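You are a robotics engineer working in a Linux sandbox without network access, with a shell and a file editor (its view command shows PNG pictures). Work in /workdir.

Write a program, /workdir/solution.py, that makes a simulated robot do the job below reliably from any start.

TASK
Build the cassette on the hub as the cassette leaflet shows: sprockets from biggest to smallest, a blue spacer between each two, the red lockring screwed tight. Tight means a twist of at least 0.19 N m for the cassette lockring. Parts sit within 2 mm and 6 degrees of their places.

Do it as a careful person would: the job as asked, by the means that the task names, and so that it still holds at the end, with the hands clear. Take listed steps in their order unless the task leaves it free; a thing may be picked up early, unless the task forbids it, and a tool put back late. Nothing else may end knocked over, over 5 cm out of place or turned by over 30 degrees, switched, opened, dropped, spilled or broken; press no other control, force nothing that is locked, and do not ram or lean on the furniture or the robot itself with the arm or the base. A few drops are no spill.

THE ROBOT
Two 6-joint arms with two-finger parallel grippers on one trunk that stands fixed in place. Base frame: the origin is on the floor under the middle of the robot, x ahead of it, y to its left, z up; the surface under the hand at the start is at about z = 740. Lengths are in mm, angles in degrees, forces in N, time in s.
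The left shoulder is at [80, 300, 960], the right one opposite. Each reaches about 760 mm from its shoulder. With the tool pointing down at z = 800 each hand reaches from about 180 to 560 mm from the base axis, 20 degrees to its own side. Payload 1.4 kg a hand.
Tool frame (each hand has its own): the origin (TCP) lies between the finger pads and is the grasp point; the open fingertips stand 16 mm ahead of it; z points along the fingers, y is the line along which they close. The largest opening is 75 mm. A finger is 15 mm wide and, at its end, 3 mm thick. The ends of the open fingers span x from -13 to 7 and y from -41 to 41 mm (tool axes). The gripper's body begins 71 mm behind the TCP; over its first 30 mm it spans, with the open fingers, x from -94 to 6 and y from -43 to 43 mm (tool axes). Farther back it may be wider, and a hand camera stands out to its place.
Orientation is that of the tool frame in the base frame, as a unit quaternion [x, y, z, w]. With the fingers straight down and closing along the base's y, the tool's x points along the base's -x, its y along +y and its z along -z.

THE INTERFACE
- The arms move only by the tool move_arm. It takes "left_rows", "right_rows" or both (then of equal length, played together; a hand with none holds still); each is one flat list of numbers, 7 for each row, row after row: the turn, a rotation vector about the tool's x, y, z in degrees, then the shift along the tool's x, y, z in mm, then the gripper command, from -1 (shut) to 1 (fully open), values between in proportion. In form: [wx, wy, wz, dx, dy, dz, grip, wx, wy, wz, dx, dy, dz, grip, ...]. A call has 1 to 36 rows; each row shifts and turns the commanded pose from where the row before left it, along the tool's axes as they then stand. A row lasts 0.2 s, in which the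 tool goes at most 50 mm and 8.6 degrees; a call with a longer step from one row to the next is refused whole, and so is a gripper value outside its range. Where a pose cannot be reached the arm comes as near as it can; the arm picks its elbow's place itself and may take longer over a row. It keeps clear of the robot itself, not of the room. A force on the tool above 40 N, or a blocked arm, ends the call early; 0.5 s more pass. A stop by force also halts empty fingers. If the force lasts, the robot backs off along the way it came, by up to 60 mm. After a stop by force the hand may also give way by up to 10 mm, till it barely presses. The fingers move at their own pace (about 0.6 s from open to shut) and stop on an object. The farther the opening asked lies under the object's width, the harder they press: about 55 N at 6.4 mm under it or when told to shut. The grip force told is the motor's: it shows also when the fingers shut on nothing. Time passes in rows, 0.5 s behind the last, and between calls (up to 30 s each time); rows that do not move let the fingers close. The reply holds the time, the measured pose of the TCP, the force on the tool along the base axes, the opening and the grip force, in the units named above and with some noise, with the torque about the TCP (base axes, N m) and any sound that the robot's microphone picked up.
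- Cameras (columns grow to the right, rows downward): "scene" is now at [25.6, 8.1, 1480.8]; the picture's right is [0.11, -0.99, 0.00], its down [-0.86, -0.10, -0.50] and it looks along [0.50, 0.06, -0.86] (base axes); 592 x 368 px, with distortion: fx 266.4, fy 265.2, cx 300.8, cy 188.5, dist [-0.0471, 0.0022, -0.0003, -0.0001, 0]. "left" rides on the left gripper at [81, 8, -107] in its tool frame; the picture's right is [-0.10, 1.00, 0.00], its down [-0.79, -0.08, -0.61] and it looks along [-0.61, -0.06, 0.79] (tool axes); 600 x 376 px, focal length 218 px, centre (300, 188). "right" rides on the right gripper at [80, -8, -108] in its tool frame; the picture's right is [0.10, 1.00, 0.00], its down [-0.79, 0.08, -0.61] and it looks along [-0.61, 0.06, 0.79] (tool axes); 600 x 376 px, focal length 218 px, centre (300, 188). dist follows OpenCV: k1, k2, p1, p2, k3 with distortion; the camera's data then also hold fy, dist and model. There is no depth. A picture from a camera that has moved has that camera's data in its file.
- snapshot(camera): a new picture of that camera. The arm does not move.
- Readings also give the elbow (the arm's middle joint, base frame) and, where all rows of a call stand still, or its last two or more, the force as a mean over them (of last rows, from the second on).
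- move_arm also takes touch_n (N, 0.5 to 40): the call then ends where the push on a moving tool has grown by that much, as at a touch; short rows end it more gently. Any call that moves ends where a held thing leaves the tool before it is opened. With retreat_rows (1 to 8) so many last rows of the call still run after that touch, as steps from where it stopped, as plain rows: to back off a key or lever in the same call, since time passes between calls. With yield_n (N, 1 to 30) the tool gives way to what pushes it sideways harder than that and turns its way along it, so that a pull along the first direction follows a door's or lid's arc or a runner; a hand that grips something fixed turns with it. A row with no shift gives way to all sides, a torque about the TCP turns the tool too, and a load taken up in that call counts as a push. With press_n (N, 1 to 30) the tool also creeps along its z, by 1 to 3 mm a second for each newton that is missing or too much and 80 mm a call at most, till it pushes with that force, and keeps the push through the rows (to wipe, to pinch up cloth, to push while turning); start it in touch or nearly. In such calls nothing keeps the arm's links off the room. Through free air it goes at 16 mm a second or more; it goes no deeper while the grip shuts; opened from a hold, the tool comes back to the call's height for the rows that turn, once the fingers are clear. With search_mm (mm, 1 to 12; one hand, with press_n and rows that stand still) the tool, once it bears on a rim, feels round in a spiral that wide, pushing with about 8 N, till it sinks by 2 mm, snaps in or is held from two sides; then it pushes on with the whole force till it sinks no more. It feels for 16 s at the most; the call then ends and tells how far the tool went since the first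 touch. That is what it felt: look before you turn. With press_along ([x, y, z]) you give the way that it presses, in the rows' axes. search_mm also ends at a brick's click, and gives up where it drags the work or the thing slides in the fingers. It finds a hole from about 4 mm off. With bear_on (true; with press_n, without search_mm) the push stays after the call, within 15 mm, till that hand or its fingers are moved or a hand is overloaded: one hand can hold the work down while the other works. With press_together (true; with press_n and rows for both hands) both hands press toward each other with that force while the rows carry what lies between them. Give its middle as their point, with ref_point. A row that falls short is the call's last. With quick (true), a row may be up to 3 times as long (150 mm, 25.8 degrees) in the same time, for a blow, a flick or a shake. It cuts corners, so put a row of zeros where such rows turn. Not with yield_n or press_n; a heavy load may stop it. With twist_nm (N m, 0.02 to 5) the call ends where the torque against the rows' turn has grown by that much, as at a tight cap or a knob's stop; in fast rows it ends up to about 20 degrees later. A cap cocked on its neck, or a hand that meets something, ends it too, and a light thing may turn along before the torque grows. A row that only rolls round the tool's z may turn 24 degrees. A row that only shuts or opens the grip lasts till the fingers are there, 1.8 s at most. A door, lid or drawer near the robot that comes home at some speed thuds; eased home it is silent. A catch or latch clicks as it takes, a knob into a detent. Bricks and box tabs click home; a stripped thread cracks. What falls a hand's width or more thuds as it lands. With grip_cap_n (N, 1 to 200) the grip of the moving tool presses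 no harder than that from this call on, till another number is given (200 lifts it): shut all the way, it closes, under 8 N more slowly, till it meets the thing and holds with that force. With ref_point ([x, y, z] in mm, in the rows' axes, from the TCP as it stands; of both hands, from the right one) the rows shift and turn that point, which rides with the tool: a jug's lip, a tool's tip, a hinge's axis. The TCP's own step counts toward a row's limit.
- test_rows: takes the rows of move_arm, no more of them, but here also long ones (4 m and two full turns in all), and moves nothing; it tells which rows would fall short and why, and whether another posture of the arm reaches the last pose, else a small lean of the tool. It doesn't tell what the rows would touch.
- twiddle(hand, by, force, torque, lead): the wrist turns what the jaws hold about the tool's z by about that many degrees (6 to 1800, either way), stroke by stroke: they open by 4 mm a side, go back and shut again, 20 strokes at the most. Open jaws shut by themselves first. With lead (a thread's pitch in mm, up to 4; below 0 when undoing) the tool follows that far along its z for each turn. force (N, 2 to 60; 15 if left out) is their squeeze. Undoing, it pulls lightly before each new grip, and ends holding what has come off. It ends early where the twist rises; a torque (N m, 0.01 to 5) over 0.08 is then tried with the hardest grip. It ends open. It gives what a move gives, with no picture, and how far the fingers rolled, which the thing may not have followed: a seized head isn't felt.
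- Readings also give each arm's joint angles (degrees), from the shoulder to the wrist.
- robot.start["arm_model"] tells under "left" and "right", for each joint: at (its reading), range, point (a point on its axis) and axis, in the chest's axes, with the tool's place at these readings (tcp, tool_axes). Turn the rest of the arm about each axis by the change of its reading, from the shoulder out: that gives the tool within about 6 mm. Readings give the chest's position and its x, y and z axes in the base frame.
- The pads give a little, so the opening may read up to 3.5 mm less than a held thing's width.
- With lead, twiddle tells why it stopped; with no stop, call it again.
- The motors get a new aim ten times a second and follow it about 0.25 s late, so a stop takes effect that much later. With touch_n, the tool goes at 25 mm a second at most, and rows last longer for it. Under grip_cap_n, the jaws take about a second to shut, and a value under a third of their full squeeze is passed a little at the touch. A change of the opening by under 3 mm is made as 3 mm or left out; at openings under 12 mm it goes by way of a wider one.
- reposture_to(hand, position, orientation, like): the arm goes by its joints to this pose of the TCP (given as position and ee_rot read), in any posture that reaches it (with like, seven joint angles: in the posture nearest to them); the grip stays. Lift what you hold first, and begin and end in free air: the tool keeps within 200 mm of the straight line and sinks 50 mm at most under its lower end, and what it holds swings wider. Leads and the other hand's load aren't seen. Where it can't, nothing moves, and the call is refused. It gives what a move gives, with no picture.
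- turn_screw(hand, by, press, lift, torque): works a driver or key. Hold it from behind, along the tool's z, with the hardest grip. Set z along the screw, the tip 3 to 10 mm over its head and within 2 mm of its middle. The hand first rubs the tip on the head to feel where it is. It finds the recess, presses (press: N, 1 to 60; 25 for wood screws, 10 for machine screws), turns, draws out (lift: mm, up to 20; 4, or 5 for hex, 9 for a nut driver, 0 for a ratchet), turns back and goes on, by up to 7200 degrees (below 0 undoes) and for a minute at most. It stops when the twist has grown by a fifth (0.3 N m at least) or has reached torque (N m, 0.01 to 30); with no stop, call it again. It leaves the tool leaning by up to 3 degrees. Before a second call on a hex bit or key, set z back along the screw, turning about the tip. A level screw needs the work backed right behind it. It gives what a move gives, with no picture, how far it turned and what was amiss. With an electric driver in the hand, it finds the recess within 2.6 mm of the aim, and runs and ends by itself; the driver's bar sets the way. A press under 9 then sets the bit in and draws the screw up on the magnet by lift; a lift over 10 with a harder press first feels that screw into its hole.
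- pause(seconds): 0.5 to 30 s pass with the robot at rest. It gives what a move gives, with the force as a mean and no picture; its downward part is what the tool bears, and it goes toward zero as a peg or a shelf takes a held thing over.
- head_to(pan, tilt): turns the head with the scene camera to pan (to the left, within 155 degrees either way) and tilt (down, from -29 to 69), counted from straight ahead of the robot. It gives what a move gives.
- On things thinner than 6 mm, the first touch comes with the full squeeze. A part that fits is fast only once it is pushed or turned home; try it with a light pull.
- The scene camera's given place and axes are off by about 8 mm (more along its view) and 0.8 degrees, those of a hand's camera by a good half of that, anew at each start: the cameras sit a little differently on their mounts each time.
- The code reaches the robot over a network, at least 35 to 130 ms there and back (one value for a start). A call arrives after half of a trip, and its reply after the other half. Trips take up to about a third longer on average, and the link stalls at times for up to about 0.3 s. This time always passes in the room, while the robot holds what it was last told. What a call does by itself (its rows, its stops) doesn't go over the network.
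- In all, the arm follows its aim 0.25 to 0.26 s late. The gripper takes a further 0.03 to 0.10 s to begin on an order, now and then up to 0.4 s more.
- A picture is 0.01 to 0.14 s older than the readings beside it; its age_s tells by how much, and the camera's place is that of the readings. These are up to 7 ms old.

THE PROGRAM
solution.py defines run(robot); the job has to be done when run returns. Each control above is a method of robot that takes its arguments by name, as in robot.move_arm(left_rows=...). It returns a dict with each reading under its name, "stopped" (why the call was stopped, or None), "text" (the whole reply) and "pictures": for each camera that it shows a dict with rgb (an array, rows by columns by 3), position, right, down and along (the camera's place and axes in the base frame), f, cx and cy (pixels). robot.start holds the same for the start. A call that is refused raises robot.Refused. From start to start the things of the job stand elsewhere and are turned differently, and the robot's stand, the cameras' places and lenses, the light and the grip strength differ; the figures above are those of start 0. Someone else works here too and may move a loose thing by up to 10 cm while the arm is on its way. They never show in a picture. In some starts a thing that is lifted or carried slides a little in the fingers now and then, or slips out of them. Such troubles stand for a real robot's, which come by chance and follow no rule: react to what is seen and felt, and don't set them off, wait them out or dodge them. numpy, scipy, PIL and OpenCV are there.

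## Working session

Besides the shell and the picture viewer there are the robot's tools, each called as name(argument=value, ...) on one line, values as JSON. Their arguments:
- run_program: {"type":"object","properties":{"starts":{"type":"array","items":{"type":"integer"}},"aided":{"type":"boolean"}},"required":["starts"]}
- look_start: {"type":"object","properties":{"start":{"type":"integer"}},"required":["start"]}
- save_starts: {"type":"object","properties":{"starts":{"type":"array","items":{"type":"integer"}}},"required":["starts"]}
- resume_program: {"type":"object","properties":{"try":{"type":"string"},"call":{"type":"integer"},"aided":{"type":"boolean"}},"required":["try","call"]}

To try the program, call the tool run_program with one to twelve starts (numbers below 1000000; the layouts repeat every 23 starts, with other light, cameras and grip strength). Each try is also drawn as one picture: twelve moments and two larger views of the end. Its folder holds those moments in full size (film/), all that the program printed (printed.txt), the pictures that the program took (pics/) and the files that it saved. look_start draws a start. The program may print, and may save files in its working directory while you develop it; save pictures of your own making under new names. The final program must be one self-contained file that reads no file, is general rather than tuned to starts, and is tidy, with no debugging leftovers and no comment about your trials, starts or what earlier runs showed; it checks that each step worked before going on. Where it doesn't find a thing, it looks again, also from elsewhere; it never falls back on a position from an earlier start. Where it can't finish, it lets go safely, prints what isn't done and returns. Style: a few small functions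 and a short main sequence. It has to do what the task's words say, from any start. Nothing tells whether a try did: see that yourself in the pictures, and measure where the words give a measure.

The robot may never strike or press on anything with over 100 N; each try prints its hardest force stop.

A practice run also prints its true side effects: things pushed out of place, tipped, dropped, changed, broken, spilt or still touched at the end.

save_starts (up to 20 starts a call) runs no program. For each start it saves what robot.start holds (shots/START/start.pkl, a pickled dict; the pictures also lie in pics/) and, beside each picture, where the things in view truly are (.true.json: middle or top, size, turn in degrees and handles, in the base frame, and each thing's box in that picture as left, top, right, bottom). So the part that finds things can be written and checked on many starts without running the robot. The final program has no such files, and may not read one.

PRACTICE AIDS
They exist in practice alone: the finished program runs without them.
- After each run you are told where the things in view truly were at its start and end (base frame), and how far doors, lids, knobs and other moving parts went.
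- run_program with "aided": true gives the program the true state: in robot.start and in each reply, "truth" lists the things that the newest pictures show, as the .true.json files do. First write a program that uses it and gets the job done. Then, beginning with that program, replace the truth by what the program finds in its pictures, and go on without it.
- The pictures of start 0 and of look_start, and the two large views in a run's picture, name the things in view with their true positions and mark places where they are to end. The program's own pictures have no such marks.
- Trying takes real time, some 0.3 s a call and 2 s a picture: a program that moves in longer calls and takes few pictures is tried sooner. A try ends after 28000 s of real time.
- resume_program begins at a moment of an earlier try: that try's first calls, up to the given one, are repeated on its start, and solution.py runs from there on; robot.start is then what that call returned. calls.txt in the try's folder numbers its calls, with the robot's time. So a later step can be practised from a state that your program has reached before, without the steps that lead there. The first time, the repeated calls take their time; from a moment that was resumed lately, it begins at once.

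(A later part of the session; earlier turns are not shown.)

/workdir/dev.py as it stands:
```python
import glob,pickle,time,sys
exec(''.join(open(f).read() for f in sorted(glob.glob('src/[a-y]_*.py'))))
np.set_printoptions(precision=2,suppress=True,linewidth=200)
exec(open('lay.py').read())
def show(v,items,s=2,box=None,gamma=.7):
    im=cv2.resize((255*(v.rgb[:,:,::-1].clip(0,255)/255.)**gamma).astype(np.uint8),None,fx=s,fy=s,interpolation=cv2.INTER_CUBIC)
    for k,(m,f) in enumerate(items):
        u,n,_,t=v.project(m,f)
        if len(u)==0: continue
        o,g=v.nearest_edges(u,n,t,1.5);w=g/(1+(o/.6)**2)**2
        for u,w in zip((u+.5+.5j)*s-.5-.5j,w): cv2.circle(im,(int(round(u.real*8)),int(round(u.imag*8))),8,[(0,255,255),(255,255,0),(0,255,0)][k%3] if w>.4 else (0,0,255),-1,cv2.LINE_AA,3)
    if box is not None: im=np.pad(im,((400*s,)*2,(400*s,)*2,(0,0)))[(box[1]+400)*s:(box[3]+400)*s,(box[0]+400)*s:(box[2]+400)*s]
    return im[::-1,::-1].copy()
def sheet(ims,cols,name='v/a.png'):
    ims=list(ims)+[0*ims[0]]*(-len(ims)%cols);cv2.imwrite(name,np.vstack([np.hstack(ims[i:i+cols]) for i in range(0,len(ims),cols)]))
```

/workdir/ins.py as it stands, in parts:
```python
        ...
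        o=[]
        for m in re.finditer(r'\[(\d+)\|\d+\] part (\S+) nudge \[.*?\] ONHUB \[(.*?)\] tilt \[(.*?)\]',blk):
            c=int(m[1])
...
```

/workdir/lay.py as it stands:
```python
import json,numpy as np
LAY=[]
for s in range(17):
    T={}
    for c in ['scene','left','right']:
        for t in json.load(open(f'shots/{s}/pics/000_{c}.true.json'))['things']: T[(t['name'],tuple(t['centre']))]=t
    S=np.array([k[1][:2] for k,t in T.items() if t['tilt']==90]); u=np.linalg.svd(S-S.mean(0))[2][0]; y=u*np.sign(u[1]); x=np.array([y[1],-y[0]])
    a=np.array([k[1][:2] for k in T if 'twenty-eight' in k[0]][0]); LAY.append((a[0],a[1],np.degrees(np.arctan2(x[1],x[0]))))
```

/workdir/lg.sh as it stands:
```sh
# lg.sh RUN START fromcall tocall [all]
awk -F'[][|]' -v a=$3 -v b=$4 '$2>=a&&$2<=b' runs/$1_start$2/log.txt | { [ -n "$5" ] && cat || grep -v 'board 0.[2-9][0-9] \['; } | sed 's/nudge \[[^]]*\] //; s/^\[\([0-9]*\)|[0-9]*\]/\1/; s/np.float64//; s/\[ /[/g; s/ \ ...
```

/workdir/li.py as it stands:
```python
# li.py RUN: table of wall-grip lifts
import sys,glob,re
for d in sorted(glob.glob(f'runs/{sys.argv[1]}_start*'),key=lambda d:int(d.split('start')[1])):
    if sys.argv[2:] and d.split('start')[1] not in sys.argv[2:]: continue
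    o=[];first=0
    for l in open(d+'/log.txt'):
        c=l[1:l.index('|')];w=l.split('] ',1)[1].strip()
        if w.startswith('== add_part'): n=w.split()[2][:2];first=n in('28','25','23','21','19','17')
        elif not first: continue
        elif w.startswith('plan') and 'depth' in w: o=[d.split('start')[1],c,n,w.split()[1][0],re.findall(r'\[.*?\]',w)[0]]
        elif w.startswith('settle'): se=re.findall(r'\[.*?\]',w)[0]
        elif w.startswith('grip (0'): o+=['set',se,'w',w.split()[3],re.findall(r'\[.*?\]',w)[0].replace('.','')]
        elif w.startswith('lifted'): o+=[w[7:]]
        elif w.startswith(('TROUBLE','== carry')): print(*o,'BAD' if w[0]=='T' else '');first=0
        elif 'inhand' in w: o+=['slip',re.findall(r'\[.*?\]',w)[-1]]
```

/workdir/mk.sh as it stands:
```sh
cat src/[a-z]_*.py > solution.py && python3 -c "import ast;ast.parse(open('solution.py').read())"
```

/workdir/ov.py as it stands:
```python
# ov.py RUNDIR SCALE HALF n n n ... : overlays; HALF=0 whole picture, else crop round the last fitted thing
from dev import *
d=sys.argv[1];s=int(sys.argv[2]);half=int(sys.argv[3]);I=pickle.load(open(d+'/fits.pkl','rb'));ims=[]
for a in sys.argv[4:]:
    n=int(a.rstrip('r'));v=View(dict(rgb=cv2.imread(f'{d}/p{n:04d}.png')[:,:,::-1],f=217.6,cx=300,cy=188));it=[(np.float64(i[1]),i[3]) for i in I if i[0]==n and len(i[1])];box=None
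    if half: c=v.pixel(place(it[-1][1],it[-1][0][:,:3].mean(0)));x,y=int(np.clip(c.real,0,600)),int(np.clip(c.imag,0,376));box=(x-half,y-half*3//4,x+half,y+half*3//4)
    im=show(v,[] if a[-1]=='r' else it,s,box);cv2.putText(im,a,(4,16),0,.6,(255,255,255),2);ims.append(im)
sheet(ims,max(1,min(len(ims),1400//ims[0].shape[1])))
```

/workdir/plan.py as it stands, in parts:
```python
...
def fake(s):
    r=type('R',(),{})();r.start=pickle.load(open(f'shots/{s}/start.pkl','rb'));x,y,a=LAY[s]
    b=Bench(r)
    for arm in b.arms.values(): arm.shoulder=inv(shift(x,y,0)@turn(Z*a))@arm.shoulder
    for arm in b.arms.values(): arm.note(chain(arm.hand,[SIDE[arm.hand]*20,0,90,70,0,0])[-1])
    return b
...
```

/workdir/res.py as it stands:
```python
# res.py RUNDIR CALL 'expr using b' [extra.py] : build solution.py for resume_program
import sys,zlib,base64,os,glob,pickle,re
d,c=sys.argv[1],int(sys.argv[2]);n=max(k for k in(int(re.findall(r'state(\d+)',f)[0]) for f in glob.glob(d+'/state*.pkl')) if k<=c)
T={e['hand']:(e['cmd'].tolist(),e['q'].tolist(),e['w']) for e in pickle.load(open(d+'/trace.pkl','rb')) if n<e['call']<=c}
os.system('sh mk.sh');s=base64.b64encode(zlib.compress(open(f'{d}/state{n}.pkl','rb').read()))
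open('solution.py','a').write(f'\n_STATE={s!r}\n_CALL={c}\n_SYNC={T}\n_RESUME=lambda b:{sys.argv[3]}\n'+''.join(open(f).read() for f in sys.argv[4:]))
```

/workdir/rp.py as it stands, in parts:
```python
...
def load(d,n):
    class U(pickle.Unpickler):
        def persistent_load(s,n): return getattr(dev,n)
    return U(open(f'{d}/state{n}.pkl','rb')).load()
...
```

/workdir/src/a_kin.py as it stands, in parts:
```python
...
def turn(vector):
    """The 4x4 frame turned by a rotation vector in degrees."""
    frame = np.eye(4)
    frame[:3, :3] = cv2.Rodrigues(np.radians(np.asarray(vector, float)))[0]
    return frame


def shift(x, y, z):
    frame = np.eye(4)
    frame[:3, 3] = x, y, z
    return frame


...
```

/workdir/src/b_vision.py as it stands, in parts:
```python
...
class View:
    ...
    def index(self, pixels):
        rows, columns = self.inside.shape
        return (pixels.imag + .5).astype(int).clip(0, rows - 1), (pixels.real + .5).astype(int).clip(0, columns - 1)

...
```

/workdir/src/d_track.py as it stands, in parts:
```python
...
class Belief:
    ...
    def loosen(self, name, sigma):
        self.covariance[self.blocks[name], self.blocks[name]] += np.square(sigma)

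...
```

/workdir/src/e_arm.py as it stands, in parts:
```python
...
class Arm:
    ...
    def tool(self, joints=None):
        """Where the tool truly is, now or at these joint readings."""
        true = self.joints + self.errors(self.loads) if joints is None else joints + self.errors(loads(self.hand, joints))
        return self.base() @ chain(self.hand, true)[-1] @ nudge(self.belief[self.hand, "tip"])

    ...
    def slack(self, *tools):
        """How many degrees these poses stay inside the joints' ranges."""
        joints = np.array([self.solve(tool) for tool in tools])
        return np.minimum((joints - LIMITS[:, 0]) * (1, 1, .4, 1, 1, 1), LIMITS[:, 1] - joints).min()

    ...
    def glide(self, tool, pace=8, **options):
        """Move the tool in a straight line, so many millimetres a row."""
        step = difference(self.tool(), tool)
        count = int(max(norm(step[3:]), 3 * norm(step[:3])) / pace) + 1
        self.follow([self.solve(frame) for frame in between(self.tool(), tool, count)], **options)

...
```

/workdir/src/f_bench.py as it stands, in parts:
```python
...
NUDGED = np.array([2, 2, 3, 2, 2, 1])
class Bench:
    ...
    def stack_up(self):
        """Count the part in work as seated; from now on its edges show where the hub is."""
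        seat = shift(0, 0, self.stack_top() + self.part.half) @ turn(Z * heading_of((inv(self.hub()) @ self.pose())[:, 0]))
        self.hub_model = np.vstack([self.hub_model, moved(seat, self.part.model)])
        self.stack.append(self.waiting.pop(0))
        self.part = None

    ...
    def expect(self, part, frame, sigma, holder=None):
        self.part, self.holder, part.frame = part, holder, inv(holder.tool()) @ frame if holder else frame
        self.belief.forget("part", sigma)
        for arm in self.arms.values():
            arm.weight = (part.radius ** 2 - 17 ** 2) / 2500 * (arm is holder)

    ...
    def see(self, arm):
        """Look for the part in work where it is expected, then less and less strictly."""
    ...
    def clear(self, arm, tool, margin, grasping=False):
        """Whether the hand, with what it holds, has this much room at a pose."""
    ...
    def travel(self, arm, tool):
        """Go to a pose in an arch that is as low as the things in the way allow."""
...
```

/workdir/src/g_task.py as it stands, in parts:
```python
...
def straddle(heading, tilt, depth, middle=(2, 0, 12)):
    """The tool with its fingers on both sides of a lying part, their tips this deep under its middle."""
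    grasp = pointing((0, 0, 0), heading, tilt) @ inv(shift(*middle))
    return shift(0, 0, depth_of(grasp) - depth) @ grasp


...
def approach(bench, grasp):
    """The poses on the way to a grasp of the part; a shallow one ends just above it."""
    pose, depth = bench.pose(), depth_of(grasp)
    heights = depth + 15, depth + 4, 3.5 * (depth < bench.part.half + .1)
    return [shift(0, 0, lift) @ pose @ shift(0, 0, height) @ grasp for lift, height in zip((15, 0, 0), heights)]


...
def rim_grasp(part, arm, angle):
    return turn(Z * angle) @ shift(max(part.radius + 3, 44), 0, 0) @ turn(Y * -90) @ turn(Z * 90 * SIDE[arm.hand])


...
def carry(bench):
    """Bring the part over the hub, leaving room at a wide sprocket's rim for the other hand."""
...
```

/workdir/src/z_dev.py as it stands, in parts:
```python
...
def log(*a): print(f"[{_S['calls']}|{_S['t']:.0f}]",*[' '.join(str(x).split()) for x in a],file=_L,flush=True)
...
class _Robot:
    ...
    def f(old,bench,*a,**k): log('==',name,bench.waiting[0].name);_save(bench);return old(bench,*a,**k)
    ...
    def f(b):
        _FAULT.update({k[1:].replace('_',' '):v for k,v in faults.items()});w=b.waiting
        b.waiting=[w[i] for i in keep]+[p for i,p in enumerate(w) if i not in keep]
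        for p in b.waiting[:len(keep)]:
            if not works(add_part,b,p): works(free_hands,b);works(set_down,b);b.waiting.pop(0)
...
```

```bash
cd /workdir && cat tr.py; python3 tr.py runs/024_start4 17 26; sed -n '/^def take/,/^def see_held/p;/^def grasps/,/^def strain/p' old/src_022/g_task.py; grep -n "weight\|load" old/src_022/[ef]_*.py | head -20
```

```text
# tr.py RUNDIR from to : per-move trace
from dev import *
T=pickle.load(open(sys.argv[1]+'/trace.pkl','rb'));a,b=(int(x) for x in sys.argv[2:4])
s=lambda x,p=1:' '.join(f'{v:.{p}f}' for v in x)
last={}
for e in T:
    h=e['hand'];q0=last.get(h,e['q']);last[h]=e['q']
    if a<=e['call']<=b: print(e['call'],h[0],e['rows'],'q',s(e['q'],0),'| dq',s(e['q']-q0,2),'| cmd-q',s(e['cmd']-e['q'],2),'| tcp',s(e['tool'][:3,3]),*(['f',s(e['f']),'m',e['m'],'w',e['w'],e['g']] if len(sys.argv)>4 else []))
17 l 3 q -29 51 115 -64 2 97 | dq 0.19 4.76 -4.14 -1.43 -0.77 0.57 | cmd-q 0.30 0.83 -0.31 -0.96 -0.81 0.29 | tcp -20.7 -2.8 848.1
19 l 3 q -27 52 110 -60 1 97 | dq 1.63 1.00 -4.12 3.33 -1.56 -0.03 | cmd-q 0.24 0.92 -0.27 -0.06 -0.58 -0.33 | tcp -2.1 -1.6 847.4
21 l 2 q -27 52 110 -60 1 97 | dq -0.03 -0.00 0.01 0.13 0.05 0.08 | cmd-q 0.01 0.19 -0.02 -0.56 -0.04 0.07 | tcp -2.6 -2.7 846.9
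22 l 9 q -27 46 110 -52 -0 97 | dq 0.37 -5.55 -0.01 8.08 -0.72 -0.16 | cmd-q 0.42 -1.85 -0.28 -3.01 -0.36 0.99 | tcp 2.3 -3.0 864.7
23 l 3 q -27 51 111 -60 1 97 | dq -0.48 5.30 0.27 -8.11 0.76 0.21 | cmd-q -0.22 0.59 -0.55 -2.43 0.50 0.68 | tcp -3.4 -2.7 848.0
24 l 9 q -26 48 110 -51 -0 97 | dq 0.60 -3.61 -0.93 8.99 -1.25 -0.67 | cmd-q 0.73 -2.82 -2.34 -2.54 -0.35 1.54 | tcp 1.9 -2.7 848.8
25 l 2 q -27 51 111 -60 1 97 | dq -0.82 3.33 1.51 -8.91 1.14 0.69 | cmd-q -0.03 0.87 -0.80 -2.50 0.62 0.65 | tcp -6.2 -3.9 847.0
26 l 1 q -27 51 111 -60 1 97 | dq 0.06 -0.05 -0.01 0.10 0.00 -0.07 | cmd-q -0.08 0.14 -0.00 -0.28 -0.07 0.10 | tcp -5.9 -3.4 847.1
def grasps(part):
    """Ways to hold a part by its edges, as (cost, tool frame in the part's frame).

    A sprocket that is too wide for the fingers is held between its bore and its rim."""
    if part.wide:
        for angle, side, tilt, lean in product(range(0, 360, 10), (1, -1), (20, 28, 36), range(0, 21, 5)):
            inner = turn(Z * (angle - 90 * side)) @ shift(0, side * 15, 0) @ turn(X * -side * lean)
            width = part.width * np.cos(np.radians(lean))
            yield abs(tilt - 26) / 2 + lean ** 2 / 15, inner @ straddle(0, tilt, part.depth) @ shift(-1, side * width / 2, 0)
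    else:
        for angle, tilt in product(range(0, 360, 15), range(10, 46, 5)):
            yield tilt / 2, straddle(angle, tilt, part.depth)


def strain(arm, *tools):
def take(bench):
    part = bench.part
    arm, grasp = best(ways_to_take(bench))
    log('  plan', arm.hand, np.degrees(np.arcsin(grasp[2, :2])), arm.solve(bench.pose() @ grasp))
    bench.park(bench.other(arm))
    arm.asked = part.opening
    bench.travel(arm, approach(bench, grasp)[0])
    for stage, tolerance in (1, 2.5), (2, 1.2), (2, 1.5):
        if not bench.see(arm):
            raise Trouble("it is not where it was")
        arm.settle(approach(bench, grasp)[stage], tolerance)
        bench.belief.loosen("part", [.7, .7, .7, .5, .5, .5])
    arm.grip(0)
    if abs(arm.opening - part.width) > 6:
        raise Trouble("the fingers missed it")
    held = inv(arm.tool()) @ bench.pose()
    held[1, 3] = inv(grasp)[1, 3]
    bench.expect(part, arm.tool() @ held, SLIP + (0, 0, 4 * part.wide, 0, 0, 0), arm)
    arm.glide(shift(0, 0, 32) @ arm.tool(), 4, free=False)
    see_held(bench, arm)


def see_held(bench, watcher):
old/src_022/e_arm.py:14:def loads(hand, joints):
old/src_022/e_arm.py:34:        self.weight = 0
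old/src_022/e_arm.py:45:        self.joints, self.loads = joints, loads(self.hand, joints)
old/src_022/e_arm.py:50:    def errors(self, load):
old/src_022/e_arm.py:51:        return (self.belief[self.hand, "joints"].reshape(4, 6) * load).sum(0) + self.belief[self.hand, "play"]
old/src_022/e_arm.py:55:        true = self.joints + self.errors(self.loads) if joints is None else joints + self.errors(loads(self.hand, joints))
old/src_022/e_arm.py:64:        return true - self.errors(loads(self.hand, true))
old/src_022/e_arm.py:105:            aims.append(chain(self.hand, in_range(joints + lead + self.give(joints, self.weight)))[-1])
old/src_022/f_bench.py:85:            arm.weight = (part.radius ** 2 - 17 ** 2) / 2500 * (arm is holder)
```

```bash
cd /workdir && cat > t.py <<'E'
from dev import *
import re
R=[]
for d in sorted(glob.glob('runs/022_start*')):
    T={e['call']:e for e in pickle.load(open(d+'/trace.pkl','rb'))};first=0
    for l in open(d+'/log.txt'):
        c=int(l[1:l.index('|')]);w=l.split('] ',1)[1].strip()
        if w.startswith('== step'): n=w.split()[2][:2];first=n in('28','25','23','21','19','17')
        elif not first: continue
        elif w.startswith('plan'): tl=abs(np.array(re.findall(r'\[(.*?)\]',w)[0].split(),float))
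        elif w.startswith('grip (0'):
            a,b=T[c],T[c+1];p=T[max(k for k in T if k<c)];rot=lambda a,b:Rotation.from_matrix(b['tool'][:3,:3]@a['tool'][:3,:3].T).as_rotvec(degrees=True)[1]
            D=(b['tool']-a['tool'])[:3,3]
            R.append((round(tl[1]),'%s/%s t%.0f g%.0f,%.1f>%.0f,%.0f,%.1f w%.1f'%(d[14:],n,tl[0],(a['tool']-p['tool'])[0,3],rot(p,a),D[0],D[2],rot(a,b),b['w']-a['w'])));first=0
for l in sorted({r[0] for r in R}): print('lean',l,':',' | '.join(r[1] for r in R if r[0]==l))
E
python3 t.py
```

```text
lean 5 : 1/28 t28 g-0,0.1>1,32,-0.2 w0.0 | 1/23 t28 g1,-0.3>1,34,-0.3 w0.0 | 10/28 t28 g-0,-0.4>0,32,-0.2 w-1.7 | 2/28 t28 g-0,-0.4>1,34,-0.5 w-1.8 | 2/25 t28 g-0,-0.2>-0,31,-0.2 w0.0 | 3/23 t28 g-0,0.2>1,35,-0.4 w0.0 | 4/28 t28 g-0,-0.3>1,30,-0.1 w0.0 | 4/25 t28 g0,-0.4>-1,30,0.1 w0.0 | 5/28 t28 g0,-0.5>0,31,-0.1 w0.0 | 5/25 t28 g-0,0.1>0,32,-0.4 w0.0 | 6/28 t28 g1,-0.1>-1,29,0.3 w0.0 | 7/28 t28 g1,-0.5>0,30,-0.1 w0.0 | 7/23 t28 g-0,0.1>-0,31,-0.1 w0.0 | 8/28 t28 g-0,-0.2>-1,31,-0.1 w0.0 | 9/28 t28 g1,-0.5>0,30,0.1 w0.0 | 9/23 t28 g-0,-0.2>0,31,-0.5 w0.0
lean 10 : 0/28 t28 g-1,0.2>-1,33,-0.2 w0.0 | 0/25 t28 g0,-0.3>-2,32,0.2 w0.0 | 0/23 t28 g1,-0.2>1,35,-0.6 w0.0 | 0/19 t35 g1,-0.1>-0,30,-0.1 w0.0 | 0/17 t28 g-0,0.0>-1,32,-0.3 w-0.3 | 1/25 t28 g-0,0.2>1,34,-0.3 w-0.4 | 10/25 t28 g0,-0.2>2,36,-0.6 w-0.2 | 10/23 t35 g0,0.2>3,31,0.1 w0.0 | 10/19 t28 g-0,0.0>1,34,-0.3 w0.0 | 13/28 t28 g-1,0.1>0,32,-0.4 w0.0 | 13/25 t35 g-1,0.5>-0,31,0.7 w-1.6 | 13/23 t35 g0,-0.2>1,33,-0.3 w0.0 | 13/21 t35 g-1,-0.9>-2,28,0.4 w0.0 | 2/23 t28 g-0,-0.1>-1,33,-0.0 w-0.3 | 2/19 t28 g1,-0.4>-5,10,3.6 w-1.2 | 2/17 t28 g-1,0.0>0,33,0.0 w0.0 | 3/28 t28 g-0,0.4>1,34,-0.4 w0.0 | 3/25 t28 g-0,-0.0>-0,32,-0.3 w0.0 | 3/21 t35 g1,-0.1>-0,32,0.0 w-0.2 | 3/19 t28 g0,-0.4>-0,32,0.1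 w0.0 | 3/17 t28 g0,-0.1>-1,31,0.1 w0.0 | 4/23 t35 g-0,0.1>1,33,-0.2 w0.0 | 4/19 t28 g0,0.2>-1,30,0.1 w0.0 | 5/23 t28 g-0,0.1>0,37,-0.8 w-0.7 | 5/19 t28 g-1,0.2>0,33,-0.3 w-0.4 | 6/25 t28 g-0,-0.1>0,33,-0.3 w-0.4 | 6/23 t35 g0,-0.2>1,35,-0.6 w0.0 | 7/25 t35 g0,0.1>0,31,0.0 w0.0 | 7/21 t35 g0,0.1>-0,33,-0.2 w-0.8 | 7/19 t28 g-0,0.0>-1,29,0.5 w0.0 | 7/17 t28 g-0,-0.0>0,34,-0.3 w0.0 | 8/25 t28 g-1,0.2>0,32,-0.1 w-0.6 | 8/23 t28 g-1,-0.2>2,31,-0.5 w0.0 | 9/25 t28 g1,-0.3>0,29,0.4 w0.0 | 9/21 t35 g0,0.0>2,30,-0.3 w-0.7 | 9/19 t28 g-0,0.2>0,32,-0.1 w0.0 | 9/17 t28 g-0,-0.1>0,32,-0.2 w-0.3
lean 15 : 0/21 t35 g0,-0.1>2,34,-0.5 w0.0 | 1/21 t35 g-0,0.1>-3,10,3.7 w-2.4 | 1/19 t27 g-0,-0.6>-4,4,5.1 w-1.4 | 10/17 t27 g-0,-0.0>2,35,-1.0 w-0.1 | 13/19 t27 g1,-0.5>-3,31,0.4 w-0.2 | 13/17 t27 g0,-0.3>-2,30,0.3 w0.0 | 2/21 t35 g-1,-0.0>-1,34,-0.2 w0.0 | 4/21 t27 g1,0.0>-2,6,2.3 w-0.4 | 4/17 t27 g0,-0.2>1,32,-0.4 w0.0 | 5/17 t27 g-0,0.1>-4,6,4.7 w-1.2 | 8/21 t35 g0,0.0>1,30,0.1 w-1.6
lean 20 : 10/21 t34 g0,-0.0>-3,5,4.9 w-2.5
```

```bash
cd /workdir; cat > t.py <<'E'
from plan import *
def wall(part,angle,side,tilt,lean,depth):
    inner = turn(Z * (angle - 90 * side)) @ shift(0, side * 14, 0) @ turn(X * -side * lean)
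    return inner @ straddle(0, tilt, depth, (-min(7.5, tilt / 2), 0, 0)) @ shift(0, side * part.width / 2, 0)
for s in map(int,sys.argv[1:]):
    b=fake(s);o=[]
    for k in range(6):
        p=b.waiting[0];b.expect(p,p.home,NUDGED);r=None
        for lean in (0,3,6,9,12,15,18):
            for tilt,angle,side,arm in product((26,20,32,38),range(0,360,5),(1,-1),b.arms.values()):
                g=wall(p,angle,side,tilt,lean,10);t=p.home@g
                if t[2,2]>0 or t[2,3]<p.home[2,3] or arm.slack(t)<4: continue
                T=approach(b,g)
                if arm.slack(*T)>2 and all(b.clear(arm,t,4,True) for t in T): r=f'{arm.hand[0]}l{lean}t{tilt}';break
            if r: break
        P=[]
        for angle,arm,cam in product(range(0,360,4),b.arms.values(),(0,180)):
            t=p.home@rim_grasp(p,arm,angle)@turn(Z*cam)
            if t[2,2]<0:
                sl=arm.slack(t,shift(0,0,22)@t)
                if sl>-10 and b.clear(arm,t,3,True): P.append((sl,arm.hand[0]))
        o.append(f'{p.teeth}:{r} P{max(P)[0]:.0f}{max(P)[1]}' if P else f'{p.teeth}:{r} P-')
        b.stack_up();b.waiting.pop(0)
    print(s,np.round(LAY[s]),' | '.join(o))
E
(python3 t.py 0 1 2 3 4 5 16 & python3 t.py 6 7 9 10 11 13 14; wait) | sort -n
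```

```text
0 [548. 152.   5.] 28:rl0t26 P17l | 25:ll0t38 P13l | 23:rl0t32 P-9r | 21:rl0t38 P16l | 19:ll3t38 P14l | 17:ll3t26 P-6l
1 [559. 131.   3.] 28:ll0t26 P13l | 25:ll0t38 P8l | 23:rl0t32 P-6r | 21:rl6t38 P12l | 19:rl0t38 P10l | 17:ll3t26 P1r
2 [588.  33.  -7.] 28:ll0t26 P-2r | 25:ll0t26 P- | 23:rl0t38 P11r | 21:rl6t38 P15r | 19:rl0t26 P-6r | 17:rl3t38 P12r
3 [593. 160.  -3.] 28:ll0t26 P- | 25:ll0t26 P- | 23:rl0t38 P1r | 21:rl0t38 P14r | 19:ll3t32 P- | 17:ll3t26 P9r
4 [558.  98.  -2.] 28:ll0t26 P9l | 25:ll0t32 P3l | 23:rl3t38 P10r | 21:rl6t38 P16r | 19:rl0t32 P6l | 17:ll3t32 P13r
5 [585. 125.  -4.] 28:ll0t26 P-8r | 25:ll0t26 P- | 23:rl3t32 P6r | 21:ll3t32 P16r | 19:ll3t32 P- | 17:ll3t26 P11r
6 [554.  53.  -6.] 28:ll0t26 P9r | 25:ll0t32 P-7l | 23:rl3t38 P17r | 21:ll9t26 P22r | 19:rl0t26 P7r | 17:ll3t38 P19r
7 [603.  51.   5.] 28:ll0t26 P8l | 25:ll0t32 P-7l | 23:rl0t26 P- | 21:rl0t38 P- | 19:rl0t26 P7l | 17:rl3t26 P-
9 [585. 165.   3.] 28:ll0t26 P4l | 25:ll0t26 P-5l | 23:rl0t26 P- | 21:rl0t38 P8l | 19:ll3t32 P-2l | 17:ll3t26 P-
10 [565.  98.  -2.] 28:ll0t26 P8l | 25:ll0t32 P-1l | 23:rl0t38 P8r | 21:rl6t38 P14r | 19:rl0t32 P4l | 17:ll3t32 P10r
11 [592. 181.   0.] 28:ll0t26 P-10l | 25:ll0t26 P-9l | 23:rl0t32 P- | 21:rl0t38 P6r | 19:ll3t32 P- | 17:ll3t26 P-7r
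13 [522. 201.   7.] 28:rl0t26 P20l | 25:ll3t38 P19l | 23:rl0t32 P-7r | 21:rl0t38 P23l | 19:ll6t38 P19l | 17:ll3t26 P13l
14 [570. 111.  -5.] 28:ll0t26 P-5l | 25:ll0t26 P-7l | 23:rl6t32 P12r | 21:ll3t32 P20r | 19:ll3t32 P-8l | 17:ll3t26 P16r
16 [579. 206.   2.] 28:ll0t26 P-1l | 25:ll0t26 P3l | 23:rl0t26 P- | 21:rl0t38 P11l | 19:ll3t38 P-2l | 17:ll3t26 P-6l
```

```bash
cd /workdir && for s in 4 13 3 2; do for c in $(grep "TROUBLE.*left the tool" runs/024_start$s/log.txt | sed 's/^\[\([0-9]*\).*/\1/'); do echo "--- $s"; sh lg.sh 024 $s $((c-16)) $c | grep "plan\|grip\|lifted\|inhand\|travel.*rise.*[0-9][0-9]$\|!!" | tail -6 | cut -c1-140; python3 tr.py runs/024_start$s $c $c f | sed 's/| dq.*| tcp/tcp/'; done; done
```

```text
--- 4
125 travel l rise 0 24
132 grip (0,) -> 39.4 52.2 q [9. 49. 118. -59. -28. 105.]
133 lifted [5.6 -1.1 25.1] 39.4
134 part 0.64 at [5.4 248.4 830.] tilt [-57.3 0.1] phase 13.3 inhand [-2.8 -32.3 9.3] [1.6 0.6 3.3]
134 travel l rise 20 24
135 !! move_arm ['stopped in row 7 (left hand): the held thing left the tool; the commanded pose is now the measured one']
135 l 24 q 2 26 119 -30 -24 86 tcp -8.6 196.1 894.1 f 0.5 -0.1 0.0 m [0.02, 0.02, -0.06] w 0.0 36.0
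--- 4
390 grip (0,) -> 26.9 52.6 q [24. 68. 34. 58. 6. -12.]
391 !! move_arm ['stopped in row 4 (right hand): the held thing left the tool; the commanded pose is now the measured one']
391 r 9 q 24 65 34 59 7 -12 tcp 10.4 -162.7 790.0 f -1.3 -0.6 -0.7 m [0.08, -0.05, -0.04] w 0.0 40.4
--- 13
506 grip (0,) -> 35.1 51.9 q [-0. 47. 121. -64. 30. -110.]
507 lifted [5. -0.5 28.5] 35.1
508 part 0.60 at [7.6 -462.8 828.] tilt [-57.3 0.5] phase -3.3 inhand [-2.7 30.3 12.1] [0.1 -0.4 -0.1]
508 travel r rise 20 25
509 !! move_arm ['stopped in row 11 (right hand): the held thing left the tool; the commanded pose is now the measured one']
509 r 25 q 18 15 110 -4 20 -62 tcp -32.2 -336.8 913.4 f 0.7 -0.1 0.0 m [0.01, 0.01, 0.02] w 0.0 39.0
--- 3
451 travel r rise 0 13
460 grip (0,) -> 35.5 54.0 q [20. 35. 100. 20. 12. -17.]
461 lifted [1. 0.3 32.2] 35.5
462 part 0.74 at [-111.5 -321.1 798.3] tilt [0.1 -0.] phase 16.9 inhand [-3.4 -31.2 7.5] [0.1 -0. 0.1]
462 travel r rise 40 24
463 !! move_arm ['stopped in row 7 (right hand): the held thing left the tool; the commanded pose is now the measured one']
463 r 24 q 25 28 87 40 12 -16 tcp -133.1 -264.9 859.3 f 0.2 0.6 0.3 m [-0.01, 0.03, 0.01] w 0.0 37.8
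--- 2
443 grip (0,) -> 28.5 57.8 q [9. 49. 111. -51. 23. -78.]
444 lifted [8.8 -0.5 30.2] 28.5
445 part 0.49 at [9.4 -220.3 826.] tilt [-57.3 0.1] phase 0.7 inhand [2.2 27.4 12.4] [0.4 0.1 -0.2]
445 travel r rise 60 21
446 !! move_arm ['stopped in row 13 (right hand): the held thing left the tool; the commanded pose is now the measured one']
446 r 21 q 15 18 91 21 17 -21 tcp -48.8 -178.3 955.1 f 0.3 -0.6 0.4 m [0.05, -0.04, 0.01] w 1.2 58.4
```

```bash
cd /workdir && cat > e1.py <<'E'
def probe(b):
    a=b.holder;f=a.follow
    def slow(path,**k):
        for i in range(0,len(path),2):
            f(path[i:i+2],free=False);log('w',a.opening,a.reply[a.hand+'_gripper_force']);b.belief.loosen('part',[2,2,2,1,1,1]);b.see(a)
    a.follow=slow
    carry(b);a.follow=f
    for k in range(6):
        b.travel(a,shift(0,200*(-1)**k,0)@a.tool());log('w',a.opening);b.see(a)
E
python3 res.py runs/024_start4 134 'probe(b)' e1.py
```

```text
(no output)
```

resume_program(try="024_start4", call=134)

```text
start 4: the program ran to its end; ended at 266 s after 0 calls; force stops 0; side effects: cs cog25 is still touched; cs cog25 does not stay where it was left; picture: runs/025_start4/film.png
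truly, at the start (base frame, mm): twenty-eight tooth sprocket middle [558.0, 98.0, 811.0], turned -92.0 degrees; cassette spacer middle [473.0, -144.0, 763.0], turned -92.0 degrees; twenty-five tooth sprocket middle [566.0, 346.0, 805.0], turned -92.0 degrees; cassette spacer middle [471.0, -219.0, 763.0], turned -92.0 degrees; twenty-three tooth sprocket middle [542.0, -361.0, 801.0], turned -92.0 degrees; cassette spacer middle [468.0, -294.0, 763.0], turned -92.0 degrees; twenty-one tooth sprocket middle [550.0, -120.0, 797.0], turned -92.0 degrees; cassette spacer middle [465.0, -369.0, 763.0], turned -92.0 degrees; nineteen tooth sprocket middle [562.0, 224.0, 793.0], turned -92.0 degrees; cassette spacer middle [398.0, -141.0, 763.0], turned -92.0 degrees; seventeen tooth sprocket middle [546.0, -238.0, 789.0], turned -92.0 degrees; cassette spacer middle [396.0, -216.0, 763.0], turned -92.0 degrees; fifteen tooth sprocket middle [450.0, 276.0, 763.0], turned 13.0 degrees; cassette spacer middle [393.0, -291.0, 763.0], turned -92.0 degrees; fourteen tooth sprocket middle [453.0, 368.0, 763.0], turned 6.0 degrees; cassette spacer middle [390.0, -366.0, 763.0], turned -92.0 degrees
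truly, at the end (base frame, mm): twenty-eight tooth sprocket middle [428.0, -12.0, 850.0], turned -92.0 degrees; cassette spacer middle [473.0, -144.0, 763.0], turned -92.0 degrees; twenty-five tooth sprocket middle [571.0, 347.0, 830.0], turned -120.0 degrees; cassette spacer middle [471.0, -219.0, 763.0], turned -92.0 degrees; twenty-three tooth sprocket middle [542.0, -361.0, 801.0], turned -92.0 degrees; cassette spacer middle [468.0, -294.0, 763.0], turned -92.0 degrees; twenty-one tooth sprocket middle [550.0, -120.0, 797.0], turned -92.0 degrees; cassette spacer middle [465.0, -369.0, 763.0], turned -92.0 degrees; nineteen tooth sprocket middle [562.0, 224.0, 793.0], turned -92.0 degrees; cassette spacer middle [428.0, -12.0, 852.0], turned -42.0 degrees; seventeen tooth sprocket middle [546.0, -238.0, 789.0], turned -92.0 degrees; cassette spacer middle [396.0, -216.0, 763.0], turned -92.0 degrees; fifteen tooth sprocket middle [450.0, 276.0, 763.0], turned 13.0 degrees; cassette spacer middle [393.0, -291.0, 763.0], turned -92.0 degrees; fourteen tooth sprocket middle [453.0, 368.0, 763.0], turned 6.0 degrees; cassette spacer middle [390.0, -366.0, 763.0], turned -92.0 degrees
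```

```bash
cd /workdir && ls runs | tail -1; sh lg.sh 025 4 0 900 | sed 's/ at .*inhand//;s/ONHUB.*inhand//' | paste - - | cut -c1-150
```

```text
025_start4
134 == carry 25-tooth sprocket	134 EXC [('<lambda>', 1283), ('_carry', 1358), ('<lambda>', 1283), ('f', 1341), ('_save', 1330)] AttributeError("Can't 
134 END real 289 cpu 0	
```

```bash
cd /workdir && sed -i '1i _save=lambda b:None' e1.py && python3 res.py runs/024_start4 134 'probe(b)' e1.py
```

```text
(no output)
```

resume_program(try="024_start4", call=134)

```text
start 4: the program ran to its end; ended at 270 s after 3 calls; force stops 0; side effects: none; picture: runs/026_start4/film.png
truly, at the start (base frame, mm): twenty-eight tooth sprocket middle [558.0, 98.0, 811.0], turned -92.0 degrees; cassette spacer middle [473.0, -144.0, 763.0], turned -92.0 degrees; twenty-five tooth sprocket middle [566.0, 346.0, 805.0], turned -92.0 degrees; cassette spacer middle [471.0, -219.0, 763.0], turned -92.0 degrees; twenty-three tooth sprocket middle [542.0, -361.0, 801.0], turned -92.0 degrees; cassette spacer middle [468.0, -294.0, 763.0], turned -92.0 degrees; twenty-one tooth sprocket middle [550.0, -120.0, 797.0], turned -92.0 degrees; cassette spacer middle [465.0, -369.0, 763.0], turned -92.0 degrees; nineteen tooth sprocket middle [562.0, 224.0, 793.0], turned -92.0 degrees; cassette spacer middle [398.0, -141.0, 763.0], turned -92.0 degrees; seventeen tooth sprocket middle [546.0, -238.0, 789.0], turned -92.0 degrees; cassette spacer middle [396.0, -216.0, 763.0], turned -92.0 degrees; fifteen tooth sprocket middle [450.0, 276.0, 763.0], turned 13.0 degrees; cassette spacer middle [393.0, -291.0, 763.0], turned -92.0 degrees; fourteen tooth sprocket middle [453.0, 368.0, 763.0], turned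 6.0 degrees; cassette spacer middle [390.0, -366.0, 763.0], turned -92.0 degrees
truly, at the end (base frame, mm): twenty-eight tooth sprocket middle [428.0, -12.0, 850.0], turned -92.0 degrees; cassette spacer middle [473.0, -144.0, 763.0], turned -92.0 degrees; twenty-five tooth sprocket middle [632.0, 280.0, 748.0], turned -41.0 degrees; cassette spacer middle [471.0, -219.0, 763.0], turned -92.0 degrees; twenty-three tooth sprocket middle [542.0, -361.0, 801.0], turned -92.0 degrees; cassette spacer middle [468.0, -294.0, 763.0], turned -92.0 degrees; twenty-one tooth sprocket middle [550.0, -120.0, 797.0], turned -92.0 degrees; cassette spacer middle [465.0, -369.0, 763.0], turned -92.0 degrees; nineteen tooth sprocket middle [562.0, 224.0, 793.0], turned -92.0 degrees; cassette spacer middle [428.0, -12.0, 852.0], turned -42.0 degrees; seventeen tooth sprocket middle [546.0, -238.0, 789.0], turned -92.0 degrees; cassette spacer middle [396.0, -216.0, 763.0], turned -92.0 degrees; fifteen tooth sprocket middle [450.0, 276.0, 763.0], turned 13.0 degrees; cassette spacer middle [393.0, -291.0, 763.0], turned -92.0 degrees; fourteen tooth sprocket middle [453.0, 368.0, 763.0], turned 6.0 degrees; cassette spacer middle [390.0, -366.0, 763.0], turned -92.0 degrees
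```

```bash
cd /workdir && ls runs | tail -1; sh lg.sh 026 4 0 900 | sed 's/ at .*inhand//;s/ONHUB.*inhand//' | paste - - | cut -c1-150
```

```text
026_start4
134 == carry 25-tooth sprocket	134 travel l rise 20 24
135 w 39.4 53.1	136 pic136 l board 0.19 FAIL [0. 0. 0.] hub 0.13 FAIL [0.2 0.3 -0.3]
136 part 0.61 [-2.7 -32.4 9.3] [1.6 0.6 3.3]	137 !! move_arm ['stopped in row 2 (left hand): the held thing left the tool; the commanded pose is now t
137 EXC [('slow', 1392), ('follow', 512), ('<lambda>', 1283), ('_se', 1308), ('send', 503)] Trouble("the left arm's move ended early (stopped in row 2
```

```bash
cd /workdir && cat > e1.py <<'E'
_save=lambda b:None
def probe(b):
    a=b.holder;t=a.tool()
    for k in range(1,26):
        a.glide(shift(0,0,4*k)@t,free=False);log('z %.0f'%a.tool()[2,3],a.opening,a.reply[a.hand+'_gripper_force'])
    b.see(a);t=a.tool()
    for k in range(1,20):
        a.glide(t@turn(Z*-4*k),free=False);log('r',k,a.opening,a.reply[a.hand+'_gripper_force'])
    carry(b)
    for k in range(6):
        b.travel(a,shift(0,200*(-1)**k,0)@a.tool());log('w',a.opening);b.see(a)
E
python3 res.py runs/024_start4 134 'probe(b)' e1.py; python3 tr.py runs/026_start4 135 137 f | sed 's/| dq.*| tcp/tcp/'; python3 tr.py runs/024_start4 132 133 f | sed 's/| dq.*| tcp/tcp/'
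```

```text
135 l 2 q 8 39 118 -49 -27 102 tcp 2.9 239.0 872.2 f 2.7 0.9 -5.1 m [0.07, -0.08, 0.01] w 39.4 53.1
137 l 2 q 6 33 119 -41 -26 96 tcp -1.2 222.5 884.8 f 0.1 0.0 -0.3 m [-0.01, 0.04, 0.03] w 0.0 38.3
132 l 2 q 9 49 118 -59 -28 105 tcp -2.0 247.6 838.5 f -1.3 -1.0 2.4 m [0.01, 0.1, 0.02] w 39.4 52.2
133 l 9 q 9 42 117 -51 -28 105 tcp 3.6 246.6 863.7 f -1.6 2.1 -4.5 m [0.0, 0.03, -0.1] w 39.4 53.3
```

resume_program(try="024_start4", call=134)

```text
start 4: the program ran to its end; ended at 280 s after 17 calls; force stops 0; side effects: none; picture: runs/027_start4/film.png
truly, at the start (base frame, mm): twenty-eight tooth sprocket middle [558.0, 98.0, 811.0], turned -92.0 degrees; cassette spacer middle [473.0, -144.0, 763.0], turned -92.0 degrees; twenty-five tooth sprocket middle [566.0, 346.0, 805.0], turned -92.0 degrees; cassette spacer middle [471.0, -219.0, 763.0], turned -92.0 degrees; twenty-three tooth sprocket middle [542.0, -361.0, 801.0], turned -92.0 degrees; cassette spacer middle [468.0, -294.0, 763.0], turned -92.0 degrees; twenty-one tooth sprocket middle [550.0, -120.0, 797.0], turned -92.0 degrees; cassette spacer middle [465.0, -369.0, 763.0], turned -92.0 degrees; nineteen tooth sprocket middle [562.0, 224.0, 793.0], turned -92.0 degrees; cassette spacer middle [398.0, -141.0, 763.0], turned -92.0 degrees; seventeen tooth sprocket middle [546.0, -238.0, 789.0], turned -92.0 degrees; cassette spacer middle [396.0, -216.0, 763.0], turned -92.0 degrees; fifteen tooth sprocket middle [450.0, 276.0, 763.0], turned 13.0 degrees; cassette spacer middle [393.0, -291.0, 763.0], turned -92.0 degrees; fourteen tooth sprocket middle [453.0, 368.0, 763.0], turned 6.0 degrees; cassette spacer middle [390.0, -366.0, 763.0], turned -92.0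 degrees
truly, at the end (base frame, mm): twenty-eight tooth sprocket middle [428.0, -12.0, 850.0], turned -92.0 degrees; cassette spacer middle [473.0, -144.0, 763.0], turned -92.0 degrees; twenty-five tooth sprocket middle [653.0, 339.0, 750.0], turned -170.0 degrees; cassette spacer middle [471.0, -219.0, 763.0], turned -92.0 degrees; twenty-three tooth sprocket middle [542.0, -361.0, 801.0], turned -92.0 degrees; cassette spacer middle [468.0, -294.0, 763.0], turned -92.0 degrees; twenty-one tooth sprocket middle [550.0, -120.0, 797.0], turned -92.0 degrees; cassette spacer middle [465.0, -369.0, 763.0], turned -92.0 degrees; nineteen tooth sprocket middle [562.0, 224.0, 793.0], turned -92.0 degrees; cassette spacer middle [428.0, -12.0, 852.0], turned -42.0 degrees; seventeen tooth sprocket middle [546.0, -238.0, 789.0], turned -92.0 degrees; cassette spacer middle [396.0, -216.0, 763.0], turned -92.0 degrees; fifteen tooth sprocket middle [450.0, 276.0, 763.0], turned 13.0 degrees; cassette spacer middle [393.0, -291.0, 763.0], turned -92.0 degrees; fourteen tooth sprocket middle [453.0, 368.0, 763.0], turned 6.0 degrees; cassette spacer middle [390.0, -366.0, 763.0], turned -92.0 degrees
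```

```bash
cd /workdir && sh lg.sh 027 4 0 900 | sed 's/ at .*inhand//;s/ONHUB.*inhand//' | cut -c1-70| paste - - - - ; python3 ov.py runs/026_start4 4 130 136r
```

```text
135 z 868 39.4 53.1	136 z 871 39.4 52.9	137 z 876 39.4 52.5	138 z 880 39.4 53.1
139 z 884 39.4 52.6	140 z 887 39.4 52.4	141 z 891 39.4 52.1	142 z 895 39.4 52.5
143 z 901 39.4 52.9	144 z 904 39.4 52.3	145 z 907 39.4 52.5	146 z 911 39.4 53.0
147 z 916 39.4 52.9	148 z 919 39.4 52.6	149 z 923 39.4 52.7	150 z 927 39.4 52.2
151 !! move_arm ['stopped in row 1 (left hand): the held thing left th	151 EXC [('glide', 521), ('follow', 512), ('<lambda>', 1283), ('_se', 	151 END real 15 cpu 0	
```

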